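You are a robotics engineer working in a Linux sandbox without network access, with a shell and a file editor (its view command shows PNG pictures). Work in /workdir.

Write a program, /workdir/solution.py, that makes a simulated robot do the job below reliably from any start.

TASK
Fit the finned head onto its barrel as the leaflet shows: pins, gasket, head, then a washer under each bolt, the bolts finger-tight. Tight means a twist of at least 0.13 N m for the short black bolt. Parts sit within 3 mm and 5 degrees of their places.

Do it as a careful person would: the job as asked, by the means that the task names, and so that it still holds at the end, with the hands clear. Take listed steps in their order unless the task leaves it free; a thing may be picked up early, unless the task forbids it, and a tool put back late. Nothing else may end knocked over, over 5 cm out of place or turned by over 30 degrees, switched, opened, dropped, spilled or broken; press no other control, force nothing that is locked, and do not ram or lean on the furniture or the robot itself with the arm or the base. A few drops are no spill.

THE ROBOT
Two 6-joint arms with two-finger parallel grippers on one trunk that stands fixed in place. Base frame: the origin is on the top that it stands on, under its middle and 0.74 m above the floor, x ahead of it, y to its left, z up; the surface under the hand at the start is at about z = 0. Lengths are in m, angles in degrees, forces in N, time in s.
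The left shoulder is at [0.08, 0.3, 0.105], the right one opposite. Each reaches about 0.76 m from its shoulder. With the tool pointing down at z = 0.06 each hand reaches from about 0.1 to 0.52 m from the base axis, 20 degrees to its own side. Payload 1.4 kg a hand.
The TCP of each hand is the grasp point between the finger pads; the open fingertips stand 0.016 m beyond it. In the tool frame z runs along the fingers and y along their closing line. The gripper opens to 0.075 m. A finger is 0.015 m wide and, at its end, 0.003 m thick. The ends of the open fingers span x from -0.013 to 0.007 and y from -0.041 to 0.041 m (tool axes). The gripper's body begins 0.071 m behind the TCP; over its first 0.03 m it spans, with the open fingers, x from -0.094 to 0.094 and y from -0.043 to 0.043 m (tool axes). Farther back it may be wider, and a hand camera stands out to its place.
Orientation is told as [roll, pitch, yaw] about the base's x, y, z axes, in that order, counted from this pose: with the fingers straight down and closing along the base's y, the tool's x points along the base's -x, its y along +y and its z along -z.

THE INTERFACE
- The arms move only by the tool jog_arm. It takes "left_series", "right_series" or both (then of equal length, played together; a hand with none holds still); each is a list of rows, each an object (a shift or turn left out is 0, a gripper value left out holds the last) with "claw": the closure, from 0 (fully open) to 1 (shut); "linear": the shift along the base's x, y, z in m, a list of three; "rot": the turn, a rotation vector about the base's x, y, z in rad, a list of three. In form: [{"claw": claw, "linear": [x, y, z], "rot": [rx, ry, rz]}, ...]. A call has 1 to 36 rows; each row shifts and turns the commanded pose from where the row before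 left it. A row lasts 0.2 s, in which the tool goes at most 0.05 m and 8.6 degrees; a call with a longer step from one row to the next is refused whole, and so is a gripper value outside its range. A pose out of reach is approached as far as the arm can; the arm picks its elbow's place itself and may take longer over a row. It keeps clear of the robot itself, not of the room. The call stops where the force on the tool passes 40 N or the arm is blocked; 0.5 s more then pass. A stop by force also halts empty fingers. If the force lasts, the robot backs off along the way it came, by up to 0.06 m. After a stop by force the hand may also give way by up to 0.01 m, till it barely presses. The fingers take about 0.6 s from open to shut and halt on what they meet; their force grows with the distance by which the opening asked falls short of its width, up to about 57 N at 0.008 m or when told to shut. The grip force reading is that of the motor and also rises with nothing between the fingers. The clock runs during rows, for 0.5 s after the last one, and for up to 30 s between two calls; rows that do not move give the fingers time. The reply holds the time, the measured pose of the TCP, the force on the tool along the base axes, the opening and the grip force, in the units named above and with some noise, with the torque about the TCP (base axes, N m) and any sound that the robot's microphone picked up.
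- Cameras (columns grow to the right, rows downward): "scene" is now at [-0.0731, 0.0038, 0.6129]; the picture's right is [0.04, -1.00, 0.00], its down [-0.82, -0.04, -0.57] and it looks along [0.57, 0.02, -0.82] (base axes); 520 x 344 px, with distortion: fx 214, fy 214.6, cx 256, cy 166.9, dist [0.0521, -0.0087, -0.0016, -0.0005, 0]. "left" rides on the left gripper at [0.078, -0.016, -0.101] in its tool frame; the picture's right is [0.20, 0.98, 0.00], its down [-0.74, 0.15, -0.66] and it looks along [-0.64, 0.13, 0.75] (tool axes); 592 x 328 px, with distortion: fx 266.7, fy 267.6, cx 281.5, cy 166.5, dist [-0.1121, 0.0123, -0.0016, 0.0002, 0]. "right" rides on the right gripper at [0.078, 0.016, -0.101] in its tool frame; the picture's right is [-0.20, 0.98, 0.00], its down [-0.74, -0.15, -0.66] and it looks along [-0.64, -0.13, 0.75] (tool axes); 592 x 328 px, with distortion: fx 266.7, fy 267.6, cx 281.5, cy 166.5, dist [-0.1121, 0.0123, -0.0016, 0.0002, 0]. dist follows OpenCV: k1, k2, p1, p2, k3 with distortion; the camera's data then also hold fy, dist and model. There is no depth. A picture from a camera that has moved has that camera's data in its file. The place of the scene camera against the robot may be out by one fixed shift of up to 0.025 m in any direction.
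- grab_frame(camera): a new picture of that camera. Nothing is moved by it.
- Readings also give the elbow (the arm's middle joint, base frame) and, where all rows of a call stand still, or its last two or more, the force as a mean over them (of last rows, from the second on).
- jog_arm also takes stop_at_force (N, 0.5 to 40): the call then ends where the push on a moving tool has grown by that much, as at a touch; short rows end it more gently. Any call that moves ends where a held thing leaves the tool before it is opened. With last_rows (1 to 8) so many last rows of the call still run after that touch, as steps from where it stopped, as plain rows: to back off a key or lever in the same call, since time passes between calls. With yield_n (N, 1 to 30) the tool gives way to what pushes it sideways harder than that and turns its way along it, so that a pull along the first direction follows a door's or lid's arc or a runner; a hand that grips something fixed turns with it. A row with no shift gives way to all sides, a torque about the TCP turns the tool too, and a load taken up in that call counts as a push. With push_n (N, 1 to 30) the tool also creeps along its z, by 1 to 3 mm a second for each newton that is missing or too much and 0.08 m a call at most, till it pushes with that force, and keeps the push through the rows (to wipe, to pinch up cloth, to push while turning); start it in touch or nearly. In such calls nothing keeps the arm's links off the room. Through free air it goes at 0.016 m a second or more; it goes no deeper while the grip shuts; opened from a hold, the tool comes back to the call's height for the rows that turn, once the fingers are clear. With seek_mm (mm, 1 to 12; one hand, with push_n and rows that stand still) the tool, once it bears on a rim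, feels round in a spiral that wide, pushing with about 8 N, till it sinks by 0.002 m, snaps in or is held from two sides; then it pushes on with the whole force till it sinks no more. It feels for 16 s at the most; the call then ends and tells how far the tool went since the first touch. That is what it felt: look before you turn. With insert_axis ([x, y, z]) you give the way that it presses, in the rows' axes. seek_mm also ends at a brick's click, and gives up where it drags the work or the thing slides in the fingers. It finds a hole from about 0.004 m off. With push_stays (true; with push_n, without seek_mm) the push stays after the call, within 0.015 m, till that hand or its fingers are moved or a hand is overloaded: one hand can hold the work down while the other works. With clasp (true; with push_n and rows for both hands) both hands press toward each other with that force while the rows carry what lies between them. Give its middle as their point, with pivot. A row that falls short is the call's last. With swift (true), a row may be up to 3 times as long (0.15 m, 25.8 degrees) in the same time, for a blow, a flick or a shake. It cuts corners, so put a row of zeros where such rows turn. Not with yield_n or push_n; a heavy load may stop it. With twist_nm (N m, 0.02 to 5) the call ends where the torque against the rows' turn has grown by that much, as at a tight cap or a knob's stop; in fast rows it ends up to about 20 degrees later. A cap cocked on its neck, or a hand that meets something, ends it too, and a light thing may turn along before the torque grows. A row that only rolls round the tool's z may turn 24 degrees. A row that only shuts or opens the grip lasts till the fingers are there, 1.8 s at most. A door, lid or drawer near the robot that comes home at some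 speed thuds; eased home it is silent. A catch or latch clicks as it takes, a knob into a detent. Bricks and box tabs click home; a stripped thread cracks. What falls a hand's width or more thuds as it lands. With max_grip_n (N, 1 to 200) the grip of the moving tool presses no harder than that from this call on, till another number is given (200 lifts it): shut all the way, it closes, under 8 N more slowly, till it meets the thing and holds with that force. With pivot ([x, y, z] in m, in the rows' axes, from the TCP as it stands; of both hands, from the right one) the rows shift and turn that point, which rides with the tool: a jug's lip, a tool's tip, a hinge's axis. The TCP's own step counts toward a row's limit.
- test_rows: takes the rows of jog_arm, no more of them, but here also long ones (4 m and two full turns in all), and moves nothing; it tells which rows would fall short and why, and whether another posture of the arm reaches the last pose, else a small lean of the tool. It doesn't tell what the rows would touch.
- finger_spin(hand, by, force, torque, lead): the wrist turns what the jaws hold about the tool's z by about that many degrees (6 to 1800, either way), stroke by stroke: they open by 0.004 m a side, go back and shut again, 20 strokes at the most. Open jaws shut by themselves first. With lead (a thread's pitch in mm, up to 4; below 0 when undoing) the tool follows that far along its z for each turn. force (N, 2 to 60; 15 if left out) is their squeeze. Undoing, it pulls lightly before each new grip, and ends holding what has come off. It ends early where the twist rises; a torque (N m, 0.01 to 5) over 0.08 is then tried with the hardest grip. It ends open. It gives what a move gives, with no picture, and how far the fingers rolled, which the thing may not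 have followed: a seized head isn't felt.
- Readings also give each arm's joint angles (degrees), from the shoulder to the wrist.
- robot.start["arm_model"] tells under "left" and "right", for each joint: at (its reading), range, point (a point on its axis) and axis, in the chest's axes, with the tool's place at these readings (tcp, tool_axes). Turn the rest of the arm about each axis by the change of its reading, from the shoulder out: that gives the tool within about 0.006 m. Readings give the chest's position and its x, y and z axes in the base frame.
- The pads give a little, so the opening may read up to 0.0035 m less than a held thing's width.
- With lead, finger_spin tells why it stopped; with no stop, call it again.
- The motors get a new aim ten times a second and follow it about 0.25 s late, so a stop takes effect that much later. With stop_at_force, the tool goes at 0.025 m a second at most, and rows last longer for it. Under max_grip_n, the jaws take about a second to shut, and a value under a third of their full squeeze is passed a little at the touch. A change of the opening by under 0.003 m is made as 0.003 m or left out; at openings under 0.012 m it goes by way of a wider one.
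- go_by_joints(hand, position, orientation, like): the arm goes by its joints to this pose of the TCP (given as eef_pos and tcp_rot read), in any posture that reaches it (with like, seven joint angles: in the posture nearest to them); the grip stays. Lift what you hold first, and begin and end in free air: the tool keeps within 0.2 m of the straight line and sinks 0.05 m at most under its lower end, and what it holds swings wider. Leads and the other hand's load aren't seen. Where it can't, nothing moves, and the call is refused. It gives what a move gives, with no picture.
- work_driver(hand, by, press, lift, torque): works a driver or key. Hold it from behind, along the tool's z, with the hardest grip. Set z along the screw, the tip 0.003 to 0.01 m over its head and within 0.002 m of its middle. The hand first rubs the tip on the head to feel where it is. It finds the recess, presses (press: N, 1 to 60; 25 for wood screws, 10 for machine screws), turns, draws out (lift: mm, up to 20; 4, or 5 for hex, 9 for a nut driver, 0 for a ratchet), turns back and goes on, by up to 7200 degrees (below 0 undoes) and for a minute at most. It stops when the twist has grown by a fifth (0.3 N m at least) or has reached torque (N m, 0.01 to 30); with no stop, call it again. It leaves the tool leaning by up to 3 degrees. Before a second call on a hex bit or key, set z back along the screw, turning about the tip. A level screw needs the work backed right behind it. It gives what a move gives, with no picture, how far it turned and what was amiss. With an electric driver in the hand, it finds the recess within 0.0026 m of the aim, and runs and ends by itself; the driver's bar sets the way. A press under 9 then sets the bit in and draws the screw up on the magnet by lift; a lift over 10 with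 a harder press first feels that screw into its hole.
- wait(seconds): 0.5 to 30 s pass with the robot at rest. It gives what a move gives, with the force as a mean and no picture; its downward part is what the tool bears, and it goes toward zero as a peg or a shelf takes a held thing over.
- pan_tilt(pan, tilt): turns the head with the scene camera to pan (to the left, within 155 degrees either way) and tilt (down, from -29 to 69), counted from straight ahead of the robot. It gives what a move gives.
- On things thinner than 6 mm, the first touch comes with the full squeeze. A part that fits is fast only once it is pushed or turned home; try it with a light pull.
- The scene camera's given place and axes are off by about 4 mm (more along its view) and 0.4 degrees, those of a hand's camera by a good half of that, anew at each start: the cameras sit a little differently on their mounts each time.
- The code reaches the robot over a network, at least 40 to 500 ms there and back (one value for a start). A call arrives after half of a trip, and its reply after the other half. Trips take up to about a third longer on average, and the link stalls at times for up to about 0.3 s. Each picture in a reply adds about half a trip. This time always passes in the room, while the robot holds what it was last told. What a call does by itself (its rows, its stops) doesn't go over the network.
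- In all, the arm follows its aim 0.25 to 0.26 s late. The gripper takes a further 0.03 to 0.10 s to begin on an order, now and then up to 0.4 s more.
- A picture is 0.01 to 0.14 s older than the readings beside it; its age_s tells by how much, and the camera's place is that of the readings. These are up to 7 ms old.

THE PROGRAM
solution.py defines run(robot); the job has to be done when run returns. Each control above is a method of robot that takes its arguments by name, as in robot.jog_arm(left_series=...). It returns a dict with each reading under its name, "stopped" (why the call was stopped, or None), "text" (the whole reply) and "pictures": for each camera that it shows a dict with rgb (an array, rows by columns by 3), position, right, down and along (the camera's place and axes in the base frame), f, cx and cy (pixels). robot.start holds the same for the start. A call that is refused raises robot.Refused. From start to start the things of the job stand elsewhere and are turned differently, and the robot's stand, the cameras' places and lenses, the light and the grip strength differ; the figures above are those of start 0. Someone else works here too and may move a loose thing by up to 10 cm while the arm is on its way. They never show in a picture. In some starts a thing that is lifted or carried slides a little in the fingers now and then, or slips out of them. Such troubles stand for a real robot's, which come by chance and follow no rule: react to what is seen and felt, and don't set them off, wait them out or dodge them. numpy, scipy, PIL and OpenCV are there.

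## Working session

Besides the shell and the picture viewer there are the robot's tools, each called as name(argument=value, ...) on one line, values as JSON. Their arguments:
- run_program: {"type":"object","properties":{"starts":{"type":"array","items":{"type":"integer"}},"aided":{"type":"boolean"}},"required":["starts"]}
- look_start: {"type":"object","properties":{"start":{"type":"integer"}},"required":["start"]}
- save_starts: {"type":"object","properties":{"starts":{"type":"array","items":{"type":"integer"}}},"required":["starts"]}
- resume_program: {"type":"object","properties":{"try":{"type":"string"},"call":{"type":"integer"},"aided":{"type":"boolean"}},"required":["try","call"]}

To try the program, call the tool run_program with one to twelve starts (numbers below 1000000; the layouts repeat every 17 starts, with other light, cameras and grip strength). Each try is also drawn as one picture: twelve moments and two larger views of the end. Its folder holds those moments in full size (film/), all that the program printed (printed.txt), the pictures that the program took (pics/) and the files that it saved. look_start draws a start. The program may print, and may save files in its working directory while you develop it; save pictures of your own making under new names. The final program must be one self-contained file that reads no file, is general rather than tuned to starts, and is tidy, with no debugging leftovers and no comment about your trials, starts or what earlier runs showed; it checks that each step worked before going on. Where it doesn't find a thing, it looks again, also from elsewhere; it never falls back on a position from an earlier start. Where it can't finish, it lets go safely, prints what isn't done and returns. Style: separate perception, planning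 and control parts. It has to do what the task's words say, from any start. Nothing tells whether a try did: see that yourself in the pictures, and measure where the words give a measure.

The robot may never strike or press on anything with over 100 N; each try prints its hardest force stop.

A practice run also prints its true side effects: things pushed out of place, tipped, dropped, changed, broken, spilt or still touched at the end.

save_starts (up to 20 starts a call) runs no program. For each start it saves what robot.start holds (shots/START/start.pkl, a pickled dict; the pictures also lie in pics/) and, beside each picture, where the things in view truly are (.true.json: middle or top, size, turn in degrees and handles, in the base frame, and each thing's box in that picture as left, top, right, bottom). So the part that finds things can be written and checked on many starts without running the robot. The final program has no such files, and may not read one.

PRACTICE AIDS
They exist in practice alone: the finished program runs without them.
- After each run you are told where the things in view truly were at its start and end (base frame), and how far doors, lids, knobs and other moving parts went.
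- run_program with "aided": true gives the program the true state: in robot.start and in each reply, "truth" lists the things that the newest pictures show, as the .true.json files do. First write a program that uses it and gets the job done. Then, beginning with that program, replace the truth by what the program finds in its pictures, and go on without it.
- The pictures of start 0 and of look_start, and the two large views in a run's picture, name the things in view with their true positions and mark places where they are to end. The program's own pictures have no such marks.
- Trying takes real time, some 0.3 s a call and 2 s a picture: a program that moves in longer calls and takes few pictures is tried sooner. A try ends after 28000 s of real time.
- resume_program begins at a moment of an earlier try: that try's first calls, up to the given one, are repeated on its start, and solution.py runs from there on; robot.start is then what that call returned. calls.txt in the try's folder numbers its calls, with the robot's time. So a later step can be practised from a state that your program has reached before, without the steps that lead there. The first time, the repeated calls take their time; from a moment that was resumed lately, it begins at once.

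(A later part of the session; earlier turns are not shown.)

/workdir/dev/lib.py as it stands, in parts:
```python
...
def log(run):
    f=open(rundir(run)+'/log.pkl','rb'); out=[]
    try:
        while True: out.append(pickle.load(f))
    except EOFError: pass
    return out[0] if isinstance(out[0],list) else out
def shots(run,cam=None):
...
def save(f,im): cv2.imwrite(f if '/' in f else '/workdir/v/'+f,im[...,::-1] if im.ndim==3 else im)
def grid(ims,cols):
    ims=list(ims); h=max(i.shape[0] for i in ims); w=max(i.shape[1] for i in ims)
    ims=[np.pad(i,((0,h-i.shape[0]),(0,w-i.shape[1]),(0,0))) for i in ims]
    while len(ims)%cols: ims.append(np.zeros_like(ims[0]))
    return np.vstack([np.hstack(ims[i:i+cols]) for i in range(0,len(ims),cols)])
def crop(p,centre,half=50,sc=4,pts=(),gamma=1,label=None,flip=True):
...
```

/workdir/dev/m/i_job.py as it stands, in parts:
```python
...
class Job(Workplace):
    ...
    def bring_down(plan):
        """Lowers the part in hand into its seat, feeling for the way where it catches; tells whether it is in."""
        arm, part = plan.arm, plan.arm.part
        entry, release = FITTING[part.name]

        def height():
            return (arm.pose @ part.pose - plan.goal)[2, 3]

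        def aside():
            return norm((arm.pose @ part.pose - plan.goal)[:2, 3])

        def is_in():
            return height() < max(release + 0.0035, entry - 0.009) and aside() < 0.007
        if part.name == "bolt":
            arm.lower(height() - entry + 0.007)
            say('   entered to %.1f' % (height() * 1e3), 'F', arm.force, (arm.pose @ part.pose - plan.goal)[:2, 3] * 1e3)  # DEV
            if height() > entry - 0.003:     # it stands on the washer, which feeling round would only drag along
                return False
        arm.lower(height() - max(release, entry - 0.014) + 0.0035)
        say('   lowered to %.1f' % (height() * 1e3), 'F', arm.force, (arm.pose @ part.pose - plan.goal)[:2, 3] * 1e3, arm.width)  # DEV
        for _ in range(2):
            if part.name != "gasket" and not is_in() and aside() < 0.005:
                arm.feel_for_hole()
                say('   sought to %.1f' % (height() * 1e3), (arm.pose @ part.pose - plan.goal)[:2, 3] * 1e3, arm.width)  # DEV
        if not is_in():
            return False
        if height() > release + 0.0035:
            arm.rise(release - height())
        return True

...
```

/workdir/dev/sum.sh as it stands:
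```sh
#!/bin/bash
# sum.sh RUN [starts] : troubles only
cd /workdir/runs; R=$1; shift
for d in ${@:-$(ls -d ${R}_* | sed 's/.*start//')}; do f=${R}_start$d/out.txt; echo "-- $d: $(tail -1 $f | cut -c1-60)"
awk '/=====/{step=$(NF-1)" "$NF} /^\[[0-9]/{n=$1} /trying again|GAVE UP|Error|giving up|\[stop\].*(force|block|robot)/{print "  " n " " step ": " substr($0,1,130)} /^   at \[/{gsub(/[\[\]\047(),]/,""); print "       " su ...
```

View /workdir/v/a.png

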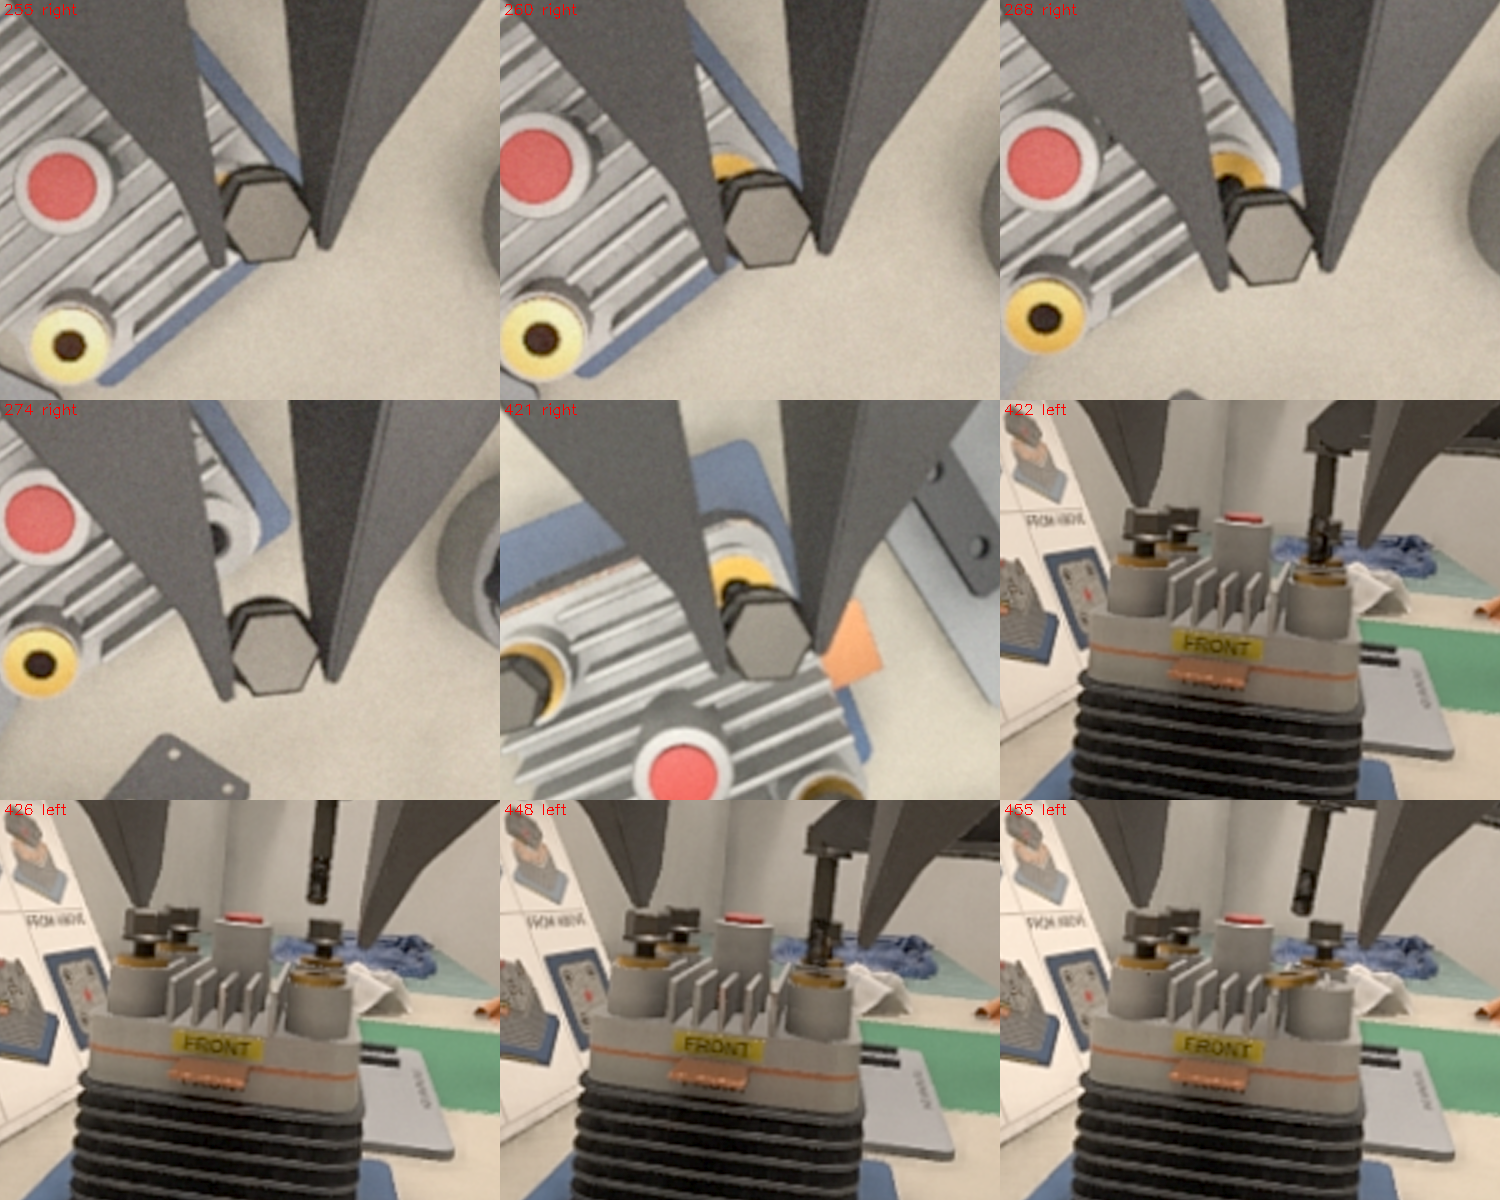

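```bash
cd /workdir/dev; cat m/e_small.py
```

```text
# ---------------------------------------------------------------- perception: finding the small parts

def ring(z, radius, count):
    return arc(0, 0, z, radius, count)[:, :3]


def column(low, high, count, y=0.0):
    return np.linspace((0, y, low), (0, y, high), count)


# Points inside a part, and points just beside it, in its own frame. A part that lies has its x down.
CORES = {"pin": np.vstack([column(0.001, 0.023, 5), ring(0.001, 0.0035, 6), ring(0.023, 0.0035, 6)]),
         "washer": ring(0.003, 0.0083, 8),
         "bolt": np.vstack([column(0.004, 0.054, 8), column(0.048, 0.054, 2, 0.0055), column(0.048, 0.054, 2, -0.0055)])}
HALOS = {"pin": np.vstack([column(0.002, 0.022, 2, y) for y in (-0.013, 0.013)]),
         "washer": np.vstack([ring(0.003, 0.016, 6), ring(0.004, 0.001, 2)]),
         "bolt": np.vstack([column(0.004, 0.036, 4, y) for y in (-0.0085, 0.0085)] + [column(-0.006, 0.064, 2)])}
# A rod's silhouette: places along it and beside it, and for its ends how far their rims bulge.
PROFILES = {"pin": np.array([(s, r, 0) for s in (4, 10, 15, 21) for r in (-5, 5)] + [(0, 0, -5), (24, 0, 5)] * 2) * MM,
            "bolt": np.array([(s, r, 0) for s in (4, 13, 24, 36) for r in (-4.7, 4.7)] + [(0, 0, -4), (58, 0, 8)] * 2
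                             + [(s, r, 0) for s in (49, 55) for r in (-8.5, 8.5)] + [(45, -8, -6), (45, 8, -6)]) * MM}
# Along a part that lies: places, the radius at each, and where its weight acts.
KEELS = {"pin": (np.linspace(0.003, 0.021, 4), np.full(4, 0.005), 0.012),
         "bolt": (np.r_[np.linspace(0.002, 0.041, 8), 0.0457, 0.055], np.r_[np.full(8, 0.0047), 0.0103, 0.0083], 0.036)}
SURE = 0.62     # the trust from which on a part counts as found
RACK_HOLES = {"pin": ("gasket board", [(0.07, -0.025), (0.07, 0.02)]),
              "bolt": ("bolt board", [(x, 0.075) for x in (-0.075, -0.025, 0.025, 0.075)])}


def cue(picture, name):
    """How much each pixel looks like a part: brass by its colour, black by its darkness, steel by its glint."""
    rgb = picture.smooth + 8
    r, g, b = np.moveaxis(rgb, -1, 0)
    if name == "washer":
        return np.clip((np.log(r / b) - 0.33) / 0.25, 0, 1) * np.clip((g / r - 0.52) / 0.1, 0, 1)
    if name == "bolt":
        light = np.log(rgb.max(2))
        return np.clip((np.percentile(light[~picture.hidden], 65) - light - 0.3) / 0.4, 0, 1) * (g < 1.2 * r)
    light = np.log(rgb.min(2))
    near, far = (np.sort([np.roll(light, step, (0, 1)) for step in np.rint(ring(0, radius, 16)[:, :2]).astype(int)], 0)
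                 for radius in (4, 11))
    glint = light - np.minimum(near[-1] + 0.02, far[-2] + 0.12)
    return cv2.GaussianBlur(cv2.dilate(np.clip(glint / 0.08, 0, 1), np.ones((3, 3))), (0, 0), 1.2)


def heights(blocks, points):
    """The height of the top of whatever is at these places."""
    tops = np.zeros(points.shape[:-1])
    for block in blocks:
        inside = (np.abs(place(block.inverse, points * (1, 1, 0) + block.pose[2, 3] * Z))[..., :2] < block.half[:2]).all(-1)
        tops = np.maximum(tops, inside * (block.pose[2, 3] + block.half[2]))
    return tops


def standing(blocks, spots):
    poses = np.tile(np.eye(4), (len(spots), 1, 1))
    poses[:, :2, 3], poses[:, 2, 3] = spots[:, :2], heights(blocks, spots)
    return poses


def lying(name, blocks, spots, yaws):
    """Poses in which a rod rests with its weight over these spots and its axis along these yaws."""
    places, radii, middle = KEELS[name]
    ways = np.c_[np.cos(yaws * DEG), np.sin(yaws * DEG), 0 * yaws]
    floor = heights(blocks, spots[:, None] + ways[:, None] * (places - middle)[:, None]) + radii
    pitches = np.arange(-24, 24.1, 1.5) * DEG
    rests = (floor[:, None] - np.sin(pitches)[:, None] * (places - middle)).max(2)
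    pitch = pitches[rests.argmin(1)][:, None]
    axes, across = ways * np.cos(pitch) + Z * np.sin(pitch), np.cross(Z, ways)
    poses = np.tile(np.eye(4), (len(spots), 1, 1))
    poses[:, :3] = np.stack([np.cross(across, axes), across, axes,
                             np.c_[spots[:, :2], rests.min(1)] - axes * middle], -1)
    return poses


def lies(pose):
    return abs(pose[2, 2]) < 0.7


def overlap(part, other):
    core = place(part.pose, CORES[part.name])
    return min(block.distance(core).min() for block in other.blocks()) < 0.001


def leeway_of(name, pose):
    """How far a part may be from a guess that has it rest on something."""
    return spread((1, 4, 4), (8, 2, 0.01)) if lies(pose) else spread((4, 4, 0.25 if name == "washer" else 1), (1, 1, 0.01))


class PartFinder:
    """Finds small parts of one kind in several pictures at once."""
    MASKED_ABOVE = {"pin": 0.03, "washer": 0.021, "bolt": 0.0085}
    RACK_BONUS = {"pin": 0.0, "washer": 0.0, "bolt": 0.3}

    def __init__(self, name, pictures, bench, on_stack=False):
        self.name, self.pictures, self.bench = name, pictures, bench
        self.ground = [block for thing in bench.all(*LANDMARKS) for block in thing.blocks()]
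        self.solids = [block for block in bench.blocks(bench.all(name)) if block.corners()[:, 2].max() > 0.0085]
        masked = [c for c in (block.corners() for block in self.solids)
                  if c[:, 2].max() > self.MASKED_ABOVE[name] and not on_stack]
        self.cues = [np.where(p.hidden | p.cover(masked, 1), np.nan, cue(p, name)).astype(np.float32) for p in pictures]

    @staticmethod
    def look_up(picture, image, points, *layer):
        """A map's values at points; not a number where the picture doesn't tell."""
        u, v = np.moveaxis(np.rint(picture.pixels(points)).astype(int), -1, 0)
        inside = (u >= 0) & (u < picture.width) & (v >= 0) & (v < picture.height)
        near = norm(points - picture.pose[:3, 3], axis=-1) < 0.45
        return np.where(inside & near, image[(*layer, v * inside, u * inside)], np.nan)

    def read(self, points):
        return np.array([self.look_up(picture, cues, points) for picture, cues in zip(self.pictures, self.cues)])

    def edge_votes(self, poses):
        """How well the pictures' edges run along the silhouettes of rods at these poses."""
        origins, axes, votes = poses[:, None, :3, 3], poses[:, None, :3, 2], []
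        places, sides, bulges = PROFILES[self.name].T[..., None]
        for picture, cues in zip(self.pictures, self.cues):
            view = unit(picture.pose[:3, 3] - origins)
            across = unit(np.cross(axes, view))
            along = np.cross(view, across)
            points = origins + axes * places + across * sides + along * bulges * np.abs((axes * view).sum(2, keepdims=True))
            du, dv = np.moveaxis(picture.pixels(origins + along * MM) - picture.pixels(origins), -1, 0)
            bins = (np.rint(np.arctan2(dv, du) * 8 / np.pi).astype(int) + 4 * (bulges[:, 0] == 0)) % 8
            votes.append(self.look_up(picture, edge_directions(picture) + 0 * cues, points, bins))
        return self.agreed(np.array(votes)).mean(1)

    @staticmethod
    def agreed(values):
        return np.nansum(values, 0) / (np.isfinite(values).sum(0) + 0.4)

    def merit(self, poses):
        """How much more the insides of parts at these poses look like a part than their surroundings."""
        core, halo = (np.einsum("nij,mj->nmi", poses[:, :3, :3], p) + poses[:, None, :3, 3]
                      for p in (CORES[self.name], HALOS[self.name]))
        inside = self.read(core)
        if self.name == "pin":
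            top = core[..., 2] > core[..., 2].max(1, keepdims=True) - 0.004
            inside = np.fmax.reduce(np.where(top, inside, np.nan), axis=2, keepdims=True)
        return self.agreed(inside).mean(1) - 0.7 * self.agreed(self.read(halo)).mean(1)

    def guesses(self, middle, radius):
        steps = np.arange(-radius, radius, 0.003 if radius > 0.03 else 0.002)
        spots = box_corners(middle[0] + steps, middle[1] + steps, [0])
        spots = spots[within_reach(spots) | (radius < 0.03)]
        spots[:, 2] = heights(self.ground, spots)
        ups = {"pin": (0.009, PIN_LENGTH), "washer": (0.003,), "bolt": (0.007, 0.014)}[self.name]
        cues = np.max([self.agreed(self.read(spots + Z * up)) for up in ups], 0)
        spots = spots[np.argsort(-cues)[:np.clip((cues > 0.1).sum(), 400, 2500)]]
        if self.name == "washer":
            rims = (spots[:, None] + ring(0, 0.0083, 6)).reshape(-1, 3)
            return standing(self.ground, np.unique(np.rint(rims * (500, 500, 0)), axis=0) / 500)
        yaws = np.arange(0, 360, 10.0) if self.name == "bolt" else np.arange(0, 180, 20.0)
        poses = lying(self.name, self.ground, np.repeat(spots, len(yaws), 0), np.tile(yaws, len(spots)))
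        return np.concatenate([poses, standing(self.ground, spots)])

    def in_rack(self):
        board, holes = RACK_HOLES.get(self.name, (None, []))
        return [shift(*place(self.bench[board].pose, (x, y, BOARD_Z))) for x, y in holes]

    def shape(self, pose):
        blocks = [block for block in self.solids if block.distance(pose[:3, 3]) < 0.2]

        def outline(eye):
            edges = SHAPES[self.name](eye)
            shown = in_sight(place(pose, eye), place(pose, edges[:, :3]), blocks)
            return edges[shown] if shown.any() else edges[:1]
        return outline

    def fit(self, pose, bonus=0.0):
        """A part fitted from a guess; its trust tells how well its edges and its looks agree with the pictures."""
        point = Thing(self.name, pose).middle
        pictures = [p for p in self.pictures if norm(point - p.pose[:3, 3]) < 0.4 and p.shows(p.pixels(point))]
        fit = track(pictures or self.pictures, pose, self.shape(pose), leeway_of(self.name, pose), (4, 3, 2, 2))
        part = Thing(self.name, fit.pose)
        part.trust = fit.support + 0.4 * self.merit(fit.pose[None])[0] + bonus
        return part

    def confirm(self, pose):
        """The part at a pose or, if one shows much better there, just beside it; None if none shows."""
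        is_racked = any(norm((pose - hole)[:3, 3]) < 0.004 for hole in self.in_rack())
        first = self.fit(pose, self.RACK_BONUS[self.name] * is_racked)
        for part in self.find(first.middle, 0.009, 5):
            is_alike = abs(part.pose[:3, 2] @ pose[:3, 2]) > 0.94 and overlap(part, Thing(self.name, pose))
            if is_alike and part.trust > max(first.trust + 0.15, SURE):
                return part
        say('   confirm %.2f' % first.trust, (first.pose - pose)[:3, 3] * 1e3, dev_miss(first))  # DEV
        return first if first.trust > 0.24 + 0.09 * len(self.pictures) else None

    def find(self, middle, radius, tries=60):
        """The parts round a place, the surest first."""
        poses = self.guesses(middle, radius)
        merits = self.merit(poses)
        parts = [self.fit(pose, self.RACK_BONUS[self.name]) for pose in self.in_rack()
                 if norm((pose[:3, 3] - middle)[:2]) < 1.4 * radius]
        if self.name in PROFILES:
            likely = np.argsort(-merits)[:20000]
            poses, merits = poses[likely], 0.4 * merits[likely] + self.edge_votes(poses[likely])
        middles = poses[:, :3, 3] + poses[:, :3, 2] * BODIES[self.name][-1][3] / 2
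        for _ in range(tries):
            best = merits.argmax()
            parts.append(self.fit(poses[best]))
            apart = norm((middles - middles[best])[:, :2], axis=1)
            alike = poses[:, :3, 2] @ poses[best, :3, 2] > 0.92
            merits -= (apart < 0.005) * alike + 0.04 * (apart < 0.02)
        found = []
        for part in sorted(parts, key=lambda part: -part.trust):
            if not any(overlap(part, other) for other in found):
                found.append(part)
        return found
```

```bash
cd /workdir; for d in runs/046_start* runs/045_start*; do echo -n "$(basename $d | cut -c1-3,10-): "; sed -n '1,/PLAN washer/p' $d/out.txt | grep -E "PLAN (pin|head|gasket)|lowered|sought" | sed -E 's/^\[[0-9]+ [0-9]+s c[0-9]+\] +//; s/F \[[^]]*\]//; s/ 0\.0[0-9]+$//; s/PLAN (...)[a-z]* (left|right) cost [0-9.]+ *(detour)? *at \[[^]]*\] tilt [-0-9]+ ->/\1\3/; s/lowered to/l/; s/sought to/S/; s/([0-9]\.[0-9])[0-9]/\1/g' | tr '\n' '|' | sed 's/  */ /g'; echo; done 2>&1 | cut -c1-300; grep -h "inspect washer" runs/046_start*/out.txt | awk '{print $7}' | sort | uniq -c | tr '\n' ' '
```

```text
04653: pin 25|l -0.1 [-1.5 0.6]|pin 25|l 0.7 [-1. 0.5]|gas 0|l 3.7 [-0.1 -0.5]|hea 33|l 1.5 [0.2 0.3]|
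04656: pin 25|l 0.8 [-0.5 0.7]|pin 15|l 0.1 [-0.3 0.4]|gas 0|l 3.6 [ 0.5 -0.1]|hea 25|l -0.3 [ 1.3 -1.5]|
04659: pin 15|l 0.6 [-0.7 1.1]|pin -36|l 3.1 [-1.0 -1.3]|gas 0|l 3.0 [-0.1 -0.3]|hea 25|l 2.1 [0.1 0.0]|
04662: pin 25|l -0.1 [-0.8 0.3]|pin 15|l 0.4 [-0.7 0.4 ]|gas 0|l 3.2 [ 0.0 -0.0]|hea 15|l 1.0 [0.1 0.1]|
04663: pin 15|l 0.2 [0.0 0.3]|pin 25|l 0.7 [-0.7 0.1]|gas 10|l 5.5 [-0.1 -0.2]|hea 25|l 1.6 [-0.3 -0.2]|
04664: pin 25|l 10.7 [-0.7 0.3]|S 2.2 [-1.2 0.9]|pin 15|l -0.4 [-0.0 0.4]|gas 0|l 3.8 [-0.2 -0.3]|hea 15|l 1.1 [ 0.3 -0.1]|
04665: pin 15|l -0.1 [-0.1 0.4]|pin 25|l 1.6 [-0.9 1.0]|gas 10|l 5.9 [-0.0 -0.1]|hea 33|l -0.0 [0.7 0.5 ]|
04667: pin 15|l 0.7 [-1.4 0.4]|pin 25|l 0.5 [-0.8 0.6]|gas 0|l 1.9 [0.0 0.2 ]|hea 15|l 1.6 [0.1 0.3]|
04671: pin 5|l 1.7 [-0.2 0.4]|pin 15|l 0.6 [-0.5 0.5]|gas 0|l 3.8 [0.1 0.2]|hea 25|l 1.9 [-0.0 0.8 ]|
04672: pin 25|l 1.1 [-0.1 0.7]|pin -45|l 1.4 [-0.4 -1.0]|gas 10|l 6.9 [ 0.7 -0.2]|hea 25|l 2.0 [ 0.5 -0.5]|
04674: pin 15|l -0.1 [-0.2 0.5]|pin 25|l 9.8 [ 0.3 -0.3]|S 1.0 [-0.8 0.1 ]|gas 10|gas 20|l 6.8 [ 0.2 -0.0]|hea 25|l 1.8 [-0.1 -0.0]|
04678: pin 5|l -0.1 [-0.7 -0.5]|pin 15|l 1.5 [-1.0 0.8]|gas 0|l 4.1 [ 0.5 -0.1]|hea 25|l 0.7 [-0.3 -0.6]|
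04537: pin 5|l 0.4 [0.4 0.0]|pin 15|l 1.1 [-0.4 0.2]|gas 0|l 3.8 [ 0.8 -0.1]|hea 25|l 2.8 [ 0.4 -0.3]|
04545: pin 15|l 0.6 [-0.8 0.4]|pin 25|l -0.3 [-0.4 0.5]|gas 0|gas 10|gas 10|l 7.4 [-0.0 -0.3]|hea 15|l 1.1 [-0.3 -0.4]|
04548: pin 15|l 0.3 [-0.3 0.4]|pin 15|l 1.4 [-0.6 0.9]|gas 10|l 4.8 [-0.3 0.2]|hea 33|l 0.8 [-0.8 -0.8]|
04549: pin 25|l 0.3 [-0.5 0.6 ]|pin 15|l 0.3 [-0.5 0.7]|gas 10|l 5.9 [-0.0 0.1]|hea 33|l 1.3 [-0.5 0.7]|
04550: pin 25|l 0.3 [-1.0 0.2]|pin 15|l -0.8 [-0.0 -0.0]|gas 0|l 3.5 [-0.0 0.3]|hea 15|l 1.2 [-0.1 0. ]|
04551: pin 25|l 0.6 [0.2 0.5]|pin 25|l 0.7 [-0.3 0.6]|gas 10|l 4.8 [ 0.4 -0.0]|hea 25|l 0.5 [-0.3 -0.6]|
04552: pin 25|l 0.3 [-0.1 0.2]|pin 25|l -0.1 [-0.1 0.3 ]|gas 10|gas 10|l 6.8 [0.0 0.5]|hea 33|l 1.6 [0.0 0.1]|
04555: pin 25|l 0.7 [-0.4 0.1]|pin -45|pin -45|l 1.5 [-0.5 -0.2]|gas 10|l 4.7 [ 0.4 -0.2]|hea 25|l 1.0 [-0.2 -0.5]|
04557: pin 15|l 0.4 [-0.8 0.4 ]|pin 25|l 0.4 [-0.3 0.3]|gas 10|l 4.3 [0.1 0.2 ]|hea 25|l 3.6 [-0.2 1.4]|S 3.2 [-1.4 2.6]|
04558: pin 25|l 0.4 [-0.6 0.5]|pin 5|l 0.7 [-0.1 -0.1]|gas 0|l 4.0 [-0.0 -0.1]|hea 25|l 0.6 [0.0 0.2]|
04560: pin 15|l 0.7 [-0.3 0.8 ]|pin 25|l 0.7 [-0.2 0.2]|gas 10|l 5.4 [0.7 0.1]|headetour 15|hea 25|l 1.8 [-0.1 -0.7 ]|
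04561: pin 5|l -0.5 [-1.1 -0.4]|pin 15|l 0.6 [-0.7 0.5]|gas 0|l 3.9 [-0.0 0.2]|hea 25|l 0.9 [0.1 0. ]|
      1 0.42       2 0.50       1 0.61       1 0.63       1 0.66       1 0.69       1 0.76       3 0.77       3 0.80       1 0.81       5 0.82       3 0.83       5 0.84       6 0.85       9 0.86       7 0.87       6 0.88       7 0.89       5 0.90       3 0.91       3 0.92 
```

```bash
cd /workdir/dev; N=11 ./sum.sh 046 53 56 59 62 63 64 65 67 78 | cut -c1-160; sed -n '/^\[37[0-9] .*PLAN/,$p' ../runs/046_start74/out.txt | grep -v register | cut -c1-170 | head -50
```

```text
-- 53: [718 1689s c136] end; real 3795 s
  [440 bolt 3:  the hand doesn't get to the bolt
  [453 bolt 3:  the hand doesn't get to the bolt
-- 56: [760 1745s c104] end; real 3838 s
  [399 bolt 2:  the arm was stopped on its way
  [433 bolt 2:  the arm was stopped on its way
-- 59: [663 1596s c99] end; real 3777 s
  [404 bolt 3:  the arm was stopped on its way
-- 62: [683 1628s c103] end; real 3679 s
  [260 washer 2:  the washer isn't on its seat
-- 63: [628 1434s c93] end; real 3610 s
-- 64: [801 1761s c141] end; real 4113 s
  [282 bolt 0:  the arm was stopped in a straight move
  [465 bolt 3:  the arm was stopped on its way
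  [491 bolt 3:  the arm was stopped in a straight move
  [651 spin 2:  a bolt is stuck before it is down
  [660 spin 2:  a bolt is stuck before it is down
-- 65: [794 1567s c104] end; real 3922 s
  [717 spin 3:  the arm was stopped in a turn
-- 67: [634 1372s c96] end; real 3120 s
-- 78: [623 1393s c116] end; real 3372 s
[373 776s c97] PLAN bolt right cost 7.8 detour at [ 415.2  -296.84   16.8 ] tilt 40 -> 40
[375 800s c97]    confirm 0.38 [-0.2   0.27  0.39] {vs true [-0.4 -0.2  1.3] tilt 83}
[377 803s c97]    confirm 0.35 [ 0.47 -0.29 -0.35] {vs true [-0.  -0.4  0.9] tilt 83}
trying again, because a bolt isn't where it was
   at [('persist', 2642), ('fit_part', 2561), ('fetch', 2315), ('approach', 2238)]
[396 856s c105]    candidate bolt 0.82 [ 415.22 -296.62   16.25] L {vs true [ 0.3 -0.2  0.2] tilt 83}
[398 863s c106]    view merit 3.01 sight [ 0.08  0.09 -0.11]
[400 868s c106]    view merit 4.76 sight [ 0.17 -0.04 -0.14]
[400 868s c106]    inspect washer score 0.90 shown 1.00 [ 0.47  0.25  0.01 -0.04 -0.02 -0.  ] {vs true [-0.5  0.3  0. ] tilt 0}
[400 868s c124] PLAN bolt right cost 9.8 detour at [ 415.22 -296.62   16.25] tilt 40 -> 40
[402 890s c124]    confirm 0.37 [0.61 0.15 0.37] {vs true [ 0.  -0.   0.9] tilt 83}
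[404 893s c124]    confirm 0.37 [ 0.71 -0.2  -0.34] {vs true [ 0.2 -0.1  0.7] tilt 83}
trying again, because a bolt isn't where it was
   at [('persist', 2642), ('fit_part', 2561), ('fetch', 2315), ('approach', 2238)]
[430 956s c135]    candidate bolt 0.61 [ 415.43 -296.49   16.14] L {vs true [ 0.5 -0.1  0.1] tilt 83}
[513 1200s c170]    candidate bolt 0.64 [ 415.17 -296.95   16.58] L {vs true [ 0.3 -0.6  0.5] tilt 83}
[515 1211s c171]    view merit 3.01 sight [ 0.11  0.05 -0.11]
[517 1217s c172]    view merit 4.79 sight [-0.04  0.1  -0.12]
[517 1217s c172]    inspect washer score 0.87 shown 1.00 [ 0.3   0.31 -0.04 -0.06 -0.1  -0.  ] {vs true [-0.7  0.3 -0. ] tilt 0}
[517 1217s c190] PLAN bolt right cost 10.0 detour at [ 415.17 -296.95   16.58] tilt 40 -> 40
[519 1242s c190]    confirm 0.33 [0.38 0.04 0.33] {vs true [ 0.5 -0.6  0.6] tilt 83}
[521 1245s c191]    confirm 0.40 [ 0.02 -0.15  0.05] {vs true [ 0.4 -0.7  0.6] tilt 83}
trying again, because a bolt isn't where it was
   at [('persist', 2642), ('fit_part', 2561), ('fetch', 2315), ('approach', 2238)]
[653 1612s c247]    candidate bolt 0.66 [ 415.21 -296.82   16.3 ] L {vs true [ 0.3 -0.4  0.2] tilt 83}
[655 1620s c248]    view merit 3.00 sight [ 0.08  0.1  -0.11]
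[657 1625s c249]    view merit 4.77 sight [ 0.17 -0.04 -0.14]
[657 1625s c249]    inspect washer score 0.90 shown 1.00 [0.53 0.27 0.   0.02 0.   0.  ] {vs true [-0.5  0.3  0. ] tilt 0}
[657 1625s c265] PLAN bolt right cost 10.8 detour at [ 415.21 -296.82   16.3 ] tilt 40 -> 40
[659 1647s c266]    confirm 0.36 [0.06 0.17 0.51] {vs true [-0.1 -0.2  0.9] tilt 83}
[661 1650s c266]    confirm 0.33 [ 0.65 -0.07 -0.37] {vs true [ 0.1 -0.3  0.7] tilt 83}
trying again, because a bolt isn't where it was
   at [('persist', 2642), ('fit_part', 2561), ('fetch', 2315), ('approach', 2238)]
[852 2164s c350] GAVE UP a bolt is nowhere to be found
[853 2171s c350] end; real 3607 s
```

```bash
cd /workdir/dev; rm -f ../v/a.png; cat > t1.py <<'E'
from lib import *
for run,ns in (('046_start56',(399,433)),('046_start59',(404,)),('046_start64',(282,465,491)),('046_start65',(717,)),('046_start74',(115,))):
    L=log(run)
    for name,k,r,x in L[1:]:
        if x['n'] in ns:
            t=r['text']; side=[s for s in ('left','right') if s+'_series' in k][0]
            print(run,x['n'],side,len(k[side+'_series']),r['stopped'],'|',[l for l in t.split('\n') if 'short' in l or 'stop' in l][:2], r[side+'_joint angles'], r[side+'_eef_pos'], r[side+'_wrist_force'])
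ims=[]
for p in shots('046_start74'):
    if p.n in (375,377,402,404): ims.append(crop(p,(0.415,-0.297,0.016),(90,70),3,gamma=0.7))
save('a.png',grid(ims,2))
E
python3 t1.py | cut -c1-520
```

```text
046_start56 399 right 4 None | [] [-3.0, 26.4, 0.0, 95.7, 56.8, 88.9, -41.4] [0.4065, -0.344, 0.0207] [0.2, -0.6, -0.1]Traceback (most recent call last):
  File "/workdir/dev/t1.py", line 6, in <module>
    t=r['text']; side=[s for s in ('left','right') if s+'_series' in k][0]
                      ~~~~~~~~~~~~~~~~~~~~~~~~~~~~~~~~~~~~~~~~~~~~~~~~~^^^
IndexError: list index out of range
```

View /workdir/v/a.png

```text
The path /workdir/v/a.png does not exist. Please provide a valid path.
```

```bash
cd /workdir/dev; rm -f ../v/a.png; cat > t1.py <<'E'
from lib import *
for run,ns in (('046_start56',(399,433)),('046_start59',(404,)),('046_start64',(282,465,491)),('046_start65',(717,)),('046_start74',(115,))):
    L=log(run)
    for name,k,r,x in L[1:]:
        if any(n-2<=x['n']<=n for n in ns) and name=='jog_arm' and (r['stopped'] or 'short by' in r['text']):
            t=r['text']; side=[s for s in ('left','right') if s+'_series' in k][0]
            print(run,x['n'],side,len(k[side+'_series']),r['stopped'],'|',[l for l in t.split('\n') if 'short' in l or 'stop' in l][:2], r[side+'_joint angles'], r[side+'_eef_pos'], r[side+'_wrist_force'])
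ims=[]
for p in shots('046_start74'):
    if p.n in (375,377,402,404): ims.append(crop(p,(0.415,-0.297,0.016),(90,70),3,gamma=0.7))
save('a.png',grid(ims,2))
E
python3 t1.py | cut -c1-560
```

```text
(no output)
```

View /workdir/v/a.png

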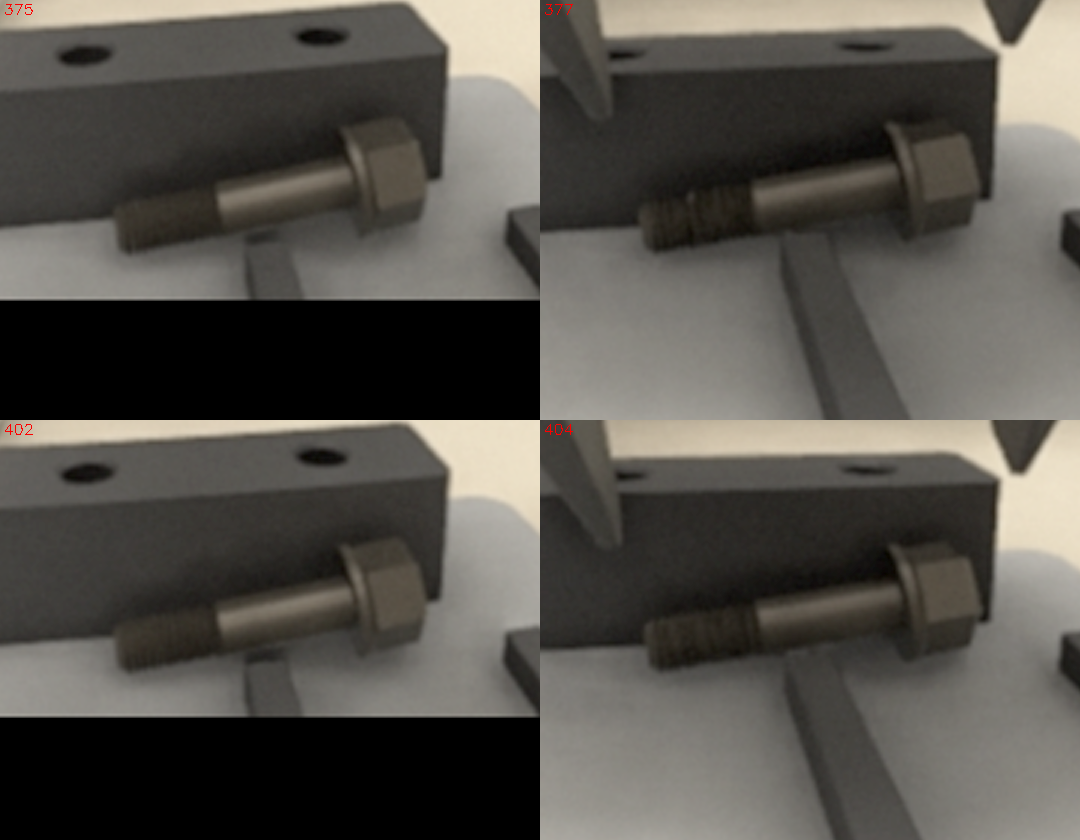

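```bash
cd /workdir/dev; grep -B6 -A2 "stopped" ../runs/046_start56/out.txt | grep -v register | cut -c1-170 | head -24; cat > t1.py <<'E'
from lib import *
for run in ('046_start56','046_start59','046_start64','046_start65','046_start74'):
    L=log(run)
    for name,k,r,x in L[1:]:
        if name=='jog_arm' and (r['stopped'] or 'short by' in r.get('text','')):
            t=r['text']; side=[s for s in ('left','right') if s+'_series' in k][0]
            print(run,x['n'],side,len(k[side+'_series']),r['stopped'],'|',[l for l in t.split('\n') if 'short' in l or 'stop' in l][:2], r[side+'_joint angles'], r[side+'_eef_pos'], r[side+'_wrist_force'])
E
python3 t1.py | cut -c1-460
```

```text
[386 756s c60] ===== 10 bolt 2
[386 756s c67] PLAN bolt right cost 3.2 detour at [ 432.18 -321.22   12.27] tilt 6 -> -7
[388 768s c67]    confirm 0.68 [ 0.06  0.83 -0.32] {vs true [ 3.5  2.  -0.3] tilt 96}
[390 771s c67]    confirm 0.73 [ 0.09 -0.01 -0.29] {vs true [ 3.6  2.  -0.3] tilt 96}
[398 785s c67]    at grip [ 0.05 -0.93 -0.88  0.2   0.35 -1.88] F [-0.4 -0.7 -0.5]
[399 787s c67]    gripped 0.0196
   [stop] 401 jog_arm stopped in row 14 (right hand): the held thing left the tool; the commanded pose is now the measured one
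trying again, because the arm was stopped on its way
   at [('persist', 2642), ('fit_part', 2561), ('fetch', 2319), ('lay_down', 2306), ('set_down', 2296), ('go', 1888), ('travel', 1748)]
[415 822s c70]    candidate bolt 1.07 [ 377.79 -192.18   15.98] L {vs true [ 2.4  1.  -0. ] tilt 83}
--
[420 842s c75] PLAN bolt right cost 1.8  at [ 377.79 -192.18   15.98] tilt -38 -> 44
[422 853s c75]    confirm 0.92 [-0.12  0.43 -0.29] {vs true [ 2.2  1.6 -0.9] tilt 83}
[424 856s c75]    confirm 1.02 [ 0.   -0.03 -0.22] {vs true [ 2.2  1.7 -1.4] tilt 83}
[429 866s c75]    at grip [-0.29 -0.83  2.95 -0.29  0.35 -0.26] F [-5.1 -5.8 13.3]
[430 868s c75]    gripped 0.0158
[433 877s c77]    view merit 3.06 sight [ 0.22 -0.16 -0.14]
   [stop] 434 jog_arm stopped in row 4 (right hand): the held thing left the tool; the commanded pose is now the measured one
trying again, because the arm was stopped on its way
   at [('persist', 2642), ('fit_part', 2562), ('fit_in', 2437), ('go', 1888), ('travel', 1748)]
[448 909s c80]    candidate bolt 1.04 [ 381.71 -185.78   16.83] L {vs true [1.3 1.4 0.8] tilt 83}
046_start56 401 right 24 stopped in row 14 (right hand): the held thing left the tool; the commanded pose is now the measured one | ['stopped in row 14 (right hand): the held thing left the tool; the commanded pose is now the measured one'] [17.3, 9.5, 0.0, 97.3, 71.3, 85.5, 49.2] [0.3273, -0.1682, 0.1145] [1.2, -0.3, 0.2]
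046_start56 434 right 36 stopped in row 4 (right hand): the held thing left the tool; the commanded pose is now the measured one | ['stopped in row 4 (right hand): the held thing left the tool; the commanded pose is now the measured one'] [48.2, -6.2, 0.0, 132.7, 34.4, 127.1, -110.2] [0.358, -0.1663, 0.1038] [0.5, -0.6, -1.2]
046_start59 406 right 36 stopped in row 30 (right hand): the held thing left the tool; the commanded pose is now the measured one | ['stopped in row 30 (right hand): the held thing left the tool; the commanded pose is now the measured one'] [56.5, -0.2, 0.0, 112.2, 69.4, 94.6, -99.8] [0.2564, -0.1057, 0.0962] [0.7, 1.2, 0.1]
046_start64 82 left 4 stopped in row 4 (left hand): it sank and bears again, or is held from two sides; the commanded pose is now the measured one | ['stopped in row 4 (left hand): it sank and bears again, or is held from two sides; the commanded pose is now the measured one'] [45.1, 17.2, 0.0, 88.0, 47.3, 89.2, -0.2] [0.3566, -0.0007, 0.1179] [0.0, -0.1, 2.2]
046_start64 283 right 12 stopped in row 9 (right hand): the held thing left the tool; the commanded pose is now the measured one | ['stopped in row 9 (right hand): the held thing left the tool; the commanded pose is now the measured one'] [-27.5, 38.9, 0.0, 71.8, 85.2, 62.0, 57.9] [0.4288, -0.3669, 0.0906] [-0.3, 0.1, -0.9]
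046_start64 466 right 36 stopped in row 6 (right hand): the held thing left the tool; the commanded pose is now the measured one | ['stopped in row 6 (right hand): the held thing left the tool; the commanded pose is now the measured one'] [-42.8, 27.5, 0.0, 87.7, 81.6, 61.5, 42.2] [0.3502, -0.4255, 0.101] [-0.4, 0.3, -1.0]
046_start64 492 right 12 stopped in row 8 (right hand): the held thing left the tool; the commanded pose is now the measured one | ['stopped in row 8 (right hand): the held thing left the tool; the commanded pose is now the measured one'] [-63.5, 7.6, 0.0, 119.2, 60.4, 60.2, 74.8] [0.2791, -0.4711, 0.0738] [-0.1, 0.4, -1.0]
046_start65 509 right 4 stopped in row 4 (right hand): it sank and bears again, or is held from two sides; the commanded pose is now the measured one | ['stopped in row 4 (right hand): it sank and bears again, or is held from two sides; the commanded pose is now the measured one'] [50.3, 13.8, 0.0, 87.4, 33.1, 90.7, -3.5] [0.3676, 0.0635, 0.1731] [-1.3, -1.2, 2.5]
046_start65 722 left 12 stopped in row 2 (left hand): the held thing left the tool; the commanded pose is now the measured one | ['stopped in row 2 (left hand): the held thing left the tool; the commanded pose is now the measured one'] [42.5, 21.9, 0.0, 69.2, 77.4, 113.5, 68.2] [0.372, 0.0529, 0.1636] [-1.3, 1.8, -1.0]
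046_start74 99 left 4 stopped in row 4 (left hand): it sank and bears again, or is held from two sides; the commanded pose is now the measured one | ['stopped in row 4 (left hand): it sank and bears again, or is held from two sides; the commanded pose is now the measured one'] [40.1, 8.9, 0.0, 97.9, 47.8, 88.4, 0.6] [0.3444, 0.0538, 0.1167] [0.0, 0.1, 2.6]
046_start74 116 left 12 stopped in row 10 (left hand): the held thing left the tool; the commanded pose is now the measured one | ['stopped in row 10 (left hand): the held thing left the tool; the commanded pose is now the measured one'] [-4.7, 5.7, 0.0, 104.1, 56.7, 89.7, 3.9] [0.3697, 0.3213, 0.0975] [0.1, -0.9, -0.9]
```

```bash
cd /workdir/dev; sed -n '/===== 14/,/===== 15/p' ../runs/046_start64/out.txt | grep -v register | cut -c1-150 | head -70; sed -n '/===== 15/,$p' ../runs/046_start64/out.txt | tail -8 | cut -c1-200
```

```text
[670 1444s c138] ===== 14 spin 1
[670 1444s c139] SPIN left cost 0.7 6 120.0
[678 1466s c139]    stroke 120 w 0.0165 Tz 0.02 [ 0.08 -1.18 -0.22] F [-1.5 -0.1  1.2]
[681 1474s c139]    stroke 240 w 0.0163 Tz 0.04 [ 0.32 -0.78  1.45] F [-1.3 -0.5  1.2]
[685 1484s c139]    stroke 360 w 0.0163 Tz 0.02 [-0.16 -2.09  0.23] F [-1.4 -1.3 -0.5]
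[687 1491s c139]    stroke 480 w 0.0163 Tz 0.03 [ 0.04 -1.25  0.31] F [-1.4  0.   0.9]
[690 1500s c139]    stroke 600 w 0.0165 Tz 0.04 [ 0.31 -1.47 -0.04] F [-0.5 -1.   0.3]
[693 1508s c139]    stroke 720 w 0.0163 Tz 0.03 [ 0.03 -1.43  0.71] F [-1.6 -0.6  0.8]
[695 1515s c139]    stroke 840 w 0.0163 Tz 0.05 [ 0.24 -0.88  0.37] F [-2.  -0.5 -0.3]
[698 1524s c139]    stroke 960 w 0.0163 Tz 0.0 [ 0.81 -0.12  0.83] F [-0.8 -1.1  0.4]
[700 1531s c139]    stroke 1080 w 0.0163 Tz 0.05 [-0.31 -1.69  0.46] F [-1.1 -0.6 -0.6]
[702 1538s c139]    stroke 1200 w 0.0165 Tz 0.01 [ 0.5  -1.33 -0.46] F [-0.1 -1.4  1.3]
[705 1546s c139]    stroke 1320 w 0.0163 Tz 0.04 [ 0.32 -1.15  0.26] F [-2.4 -0.7  0.4]
[708 1555s c139]    stroke 1440 w 0.0165 Tz 0.05 [ 0.51 -1.72 -0.17] F [-1.5 -1.3  0. ]
[711 1563s c139]    stroke 1560 w 0.0163 Tz 0.05 [ 0.18 -1.47  0.97] F [-1.4 -0.3  0.6]
[714 1572s c139]    stroke 1680 w 0.0182 Tz 0.09 [1.13 0.42 0.45] F [-1.7 -0.2  0.1]
[719 1581s c139]       twist 0.06 0.018
[720 1582s c139]       twist -0.11 0.017
[721 1584s c139]       twist -0.03 0.0163
[722 1585s c139]       twist 0.16 0.016
[723 1586s c139]       twist 0.49 0.016
[727 1592s c139]    inspect bolt score 0.46 shown 1.00 [-1.29 -0.08  0.45 -0.04 -0.43 -0.  ] {vs true [-1.2 -0.1  1.4] tilt 0}
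[728 1593s c139] CHECKPOINT s15 call 728
[728 1593s c139] ===== 15 spin 3
[791 1744s c141]       twist 0.06 0.018
[792 1745s c141]       twist -0.02 0.0175
[793 1747s c141]       twist -0.14 0.0165
[794 1748s c141]       twist 0.2 0.016
[795 1749s c141]       twist 0.46 0.016
[799 1755s c141]    inspect bolt score 0.60 shown 1.00 [-0.56 -0.49  0.02  0.06 -0.17  0.  ] {vs true [-0.9 -0.5  1. ] tilt 0}
[800 1756s c141] CHECKPOINT s16 call 800
[801 1761s c141] end; real 4113 s
```

```bash
cd /workdir/dev; sed -n '/===== 13/,/===== 14/p' ../runs/046_start64/out.txt | grep -v register | cut -c1-150 | tail -32; grep -h "inspect bolt" ../runs/046_start*/out.txt | sed -E 's/.*score ([0-9.]+) shown ([0-9.]+) \[ *([-0-9.]+) +([-0-9.]+) +([-0-9.]+).*true \[ *([-0-9.]+) +([-0-9.]+) +([-0-9.]+).*/\1 \5 \8/' | awk '$2>1.5||$2<-1.5||$1<0.45' | tr '\n' '|'; grep -h "inspect bolt" ../runs/046_start*/out.txt | wc -l
```

```text
[598 1273s c136] ===== 13 spin 2
[598 1273s c136] SPIN right cost 0.9 13 120.0
[604 1292s c136]    stroke 120 w 0.016 Tz 0.03 [ 1.6  -0.77  0.85] F [ 1.1 -1.5 -0.1]
[607 1300s c136]    stroke 240 w 0.0163 Tz 0.06 [ 1.31 -0.8  -0.97] F [ 0.7 -1.9  0. ]
[610 1309s c136]    stroke 360 w 0.016 Tz 0.0 [ 0.98 -0.3   0.27] F [ 0.4 -0.8  0.4]
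[613 1318s c136]    stroke 480 w 0.0163 Tz 0.08 [-0.16 -0.91 -0.76] F [-0.1 -0.3  0. ]
[616 1326s c136]    stroke 600 w 0.016 Tz 0.08 [ 1.69 -0.81 -0.76] F [ 0.4 -0.7  0. ]
[619 1334s c136]    stroke 720 w 0.016 Tz 0.04 [ 1.14 -0.76  1.37] F [ 0.3 -1.9  0.2]
[622 1343s c136]    stroke 840 w 0.016 Tz 0.06 [ 0.09 -0.32  0.15] F [ 0.1 -1.5 -0.2]
[625 1351s c136]    stroke 960 w 0.016 Tz 0.08 [ 1.36 -0.93 -0.43] F [ 0.6 -1.8  0.5]
[628 1359s c136]    stroke 1080 w 0.016 Tz 0.04 [ 1.11 -0.63  0.25] F [-0.1 -0.8  0. ]
[631 1368s c137]    stroke 1200 w 0.016 Tz 0.05 [ 0.78 -0.82 -0.46] F [-0.5 -1.8  0.4]
[634 1376s c137]    stroke 1320 w 0.016 Tz 0.06 [ 1.01 -0.83  0.18] F [-0.5 -1.1  0.6]
[637 1385s c137]    stroke 1440 w 0.016 Tz 0.07 [ 1.3  -0.91 -0.65] F [ 0.1 -1.3  0.1]
[640 1393s c137]    stroke 1560 w 0.016 Tz 0.04 [ 1.46 -1.21 -0.12] F [-0.6 -0.5  0.2]
[643 1402s c137]    stroke 1680 w 0.0177 Tz 0.28 [ 2.42 -1.01 -0.39] F [ 0.8 -1.1  0. ]
[647 1410s c137]       twist 0.41 0.018
[651 1415s c137]    inspect bolt score 0.47 shown 1.00 [-0.4   0.02 38.78 -0.06 -0.06  0.  ] {vs true [-0.6  0.1 39.8] tilt 0}
trying again, because a bolt is stuck before it is down
   at [('persist', 2642), ('tighten', 2617)]
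[651 1415s c137] SPIN right cost 0.9 13 120.0
[656 1424s c137]       twist 0.4 0.018
[660 1429s c137]    inspect bolt score 0.44 shown 1.00 [ 0.57 -0.22 23.86  0.02  0.17 -0.  ] {vs true [ 0.5 -0.2 24.9] tilt 0}
trying again, because a bolt is stuck before it is down
   at [('persist', 2642), ('tighten', 2617)]
[660 1429s c138] SPIN right cost 0.9 13 120.0
[665 1437s c138]       twist 0.42 0.018
[669 1443s c138]    inspect bolt score 0.40 shown 1.00 [-0.34 -1.65 -0.07  0.57  0.   -0.  ] {vs true [-0.5 -1.9  0.9] tilt 0}
[670 1444s c138] CHECKPOINT s14 call 670
[670 1444s c138] ===== 14 spin 1
0.52 2.16 3.2|0.58 2.7 3.7|0.53 2.98 4.|0.42 -0.32 0.7|0.36 -0.15 0.8|0.34 0.12 1.1|0.47 38.78 39.8|0.44 23.86 24.9|0.40 -0.07 0.9|0.61 2.21 3.2|0.62 2.06 3.1|0.44 -0.18 0.8|80
```

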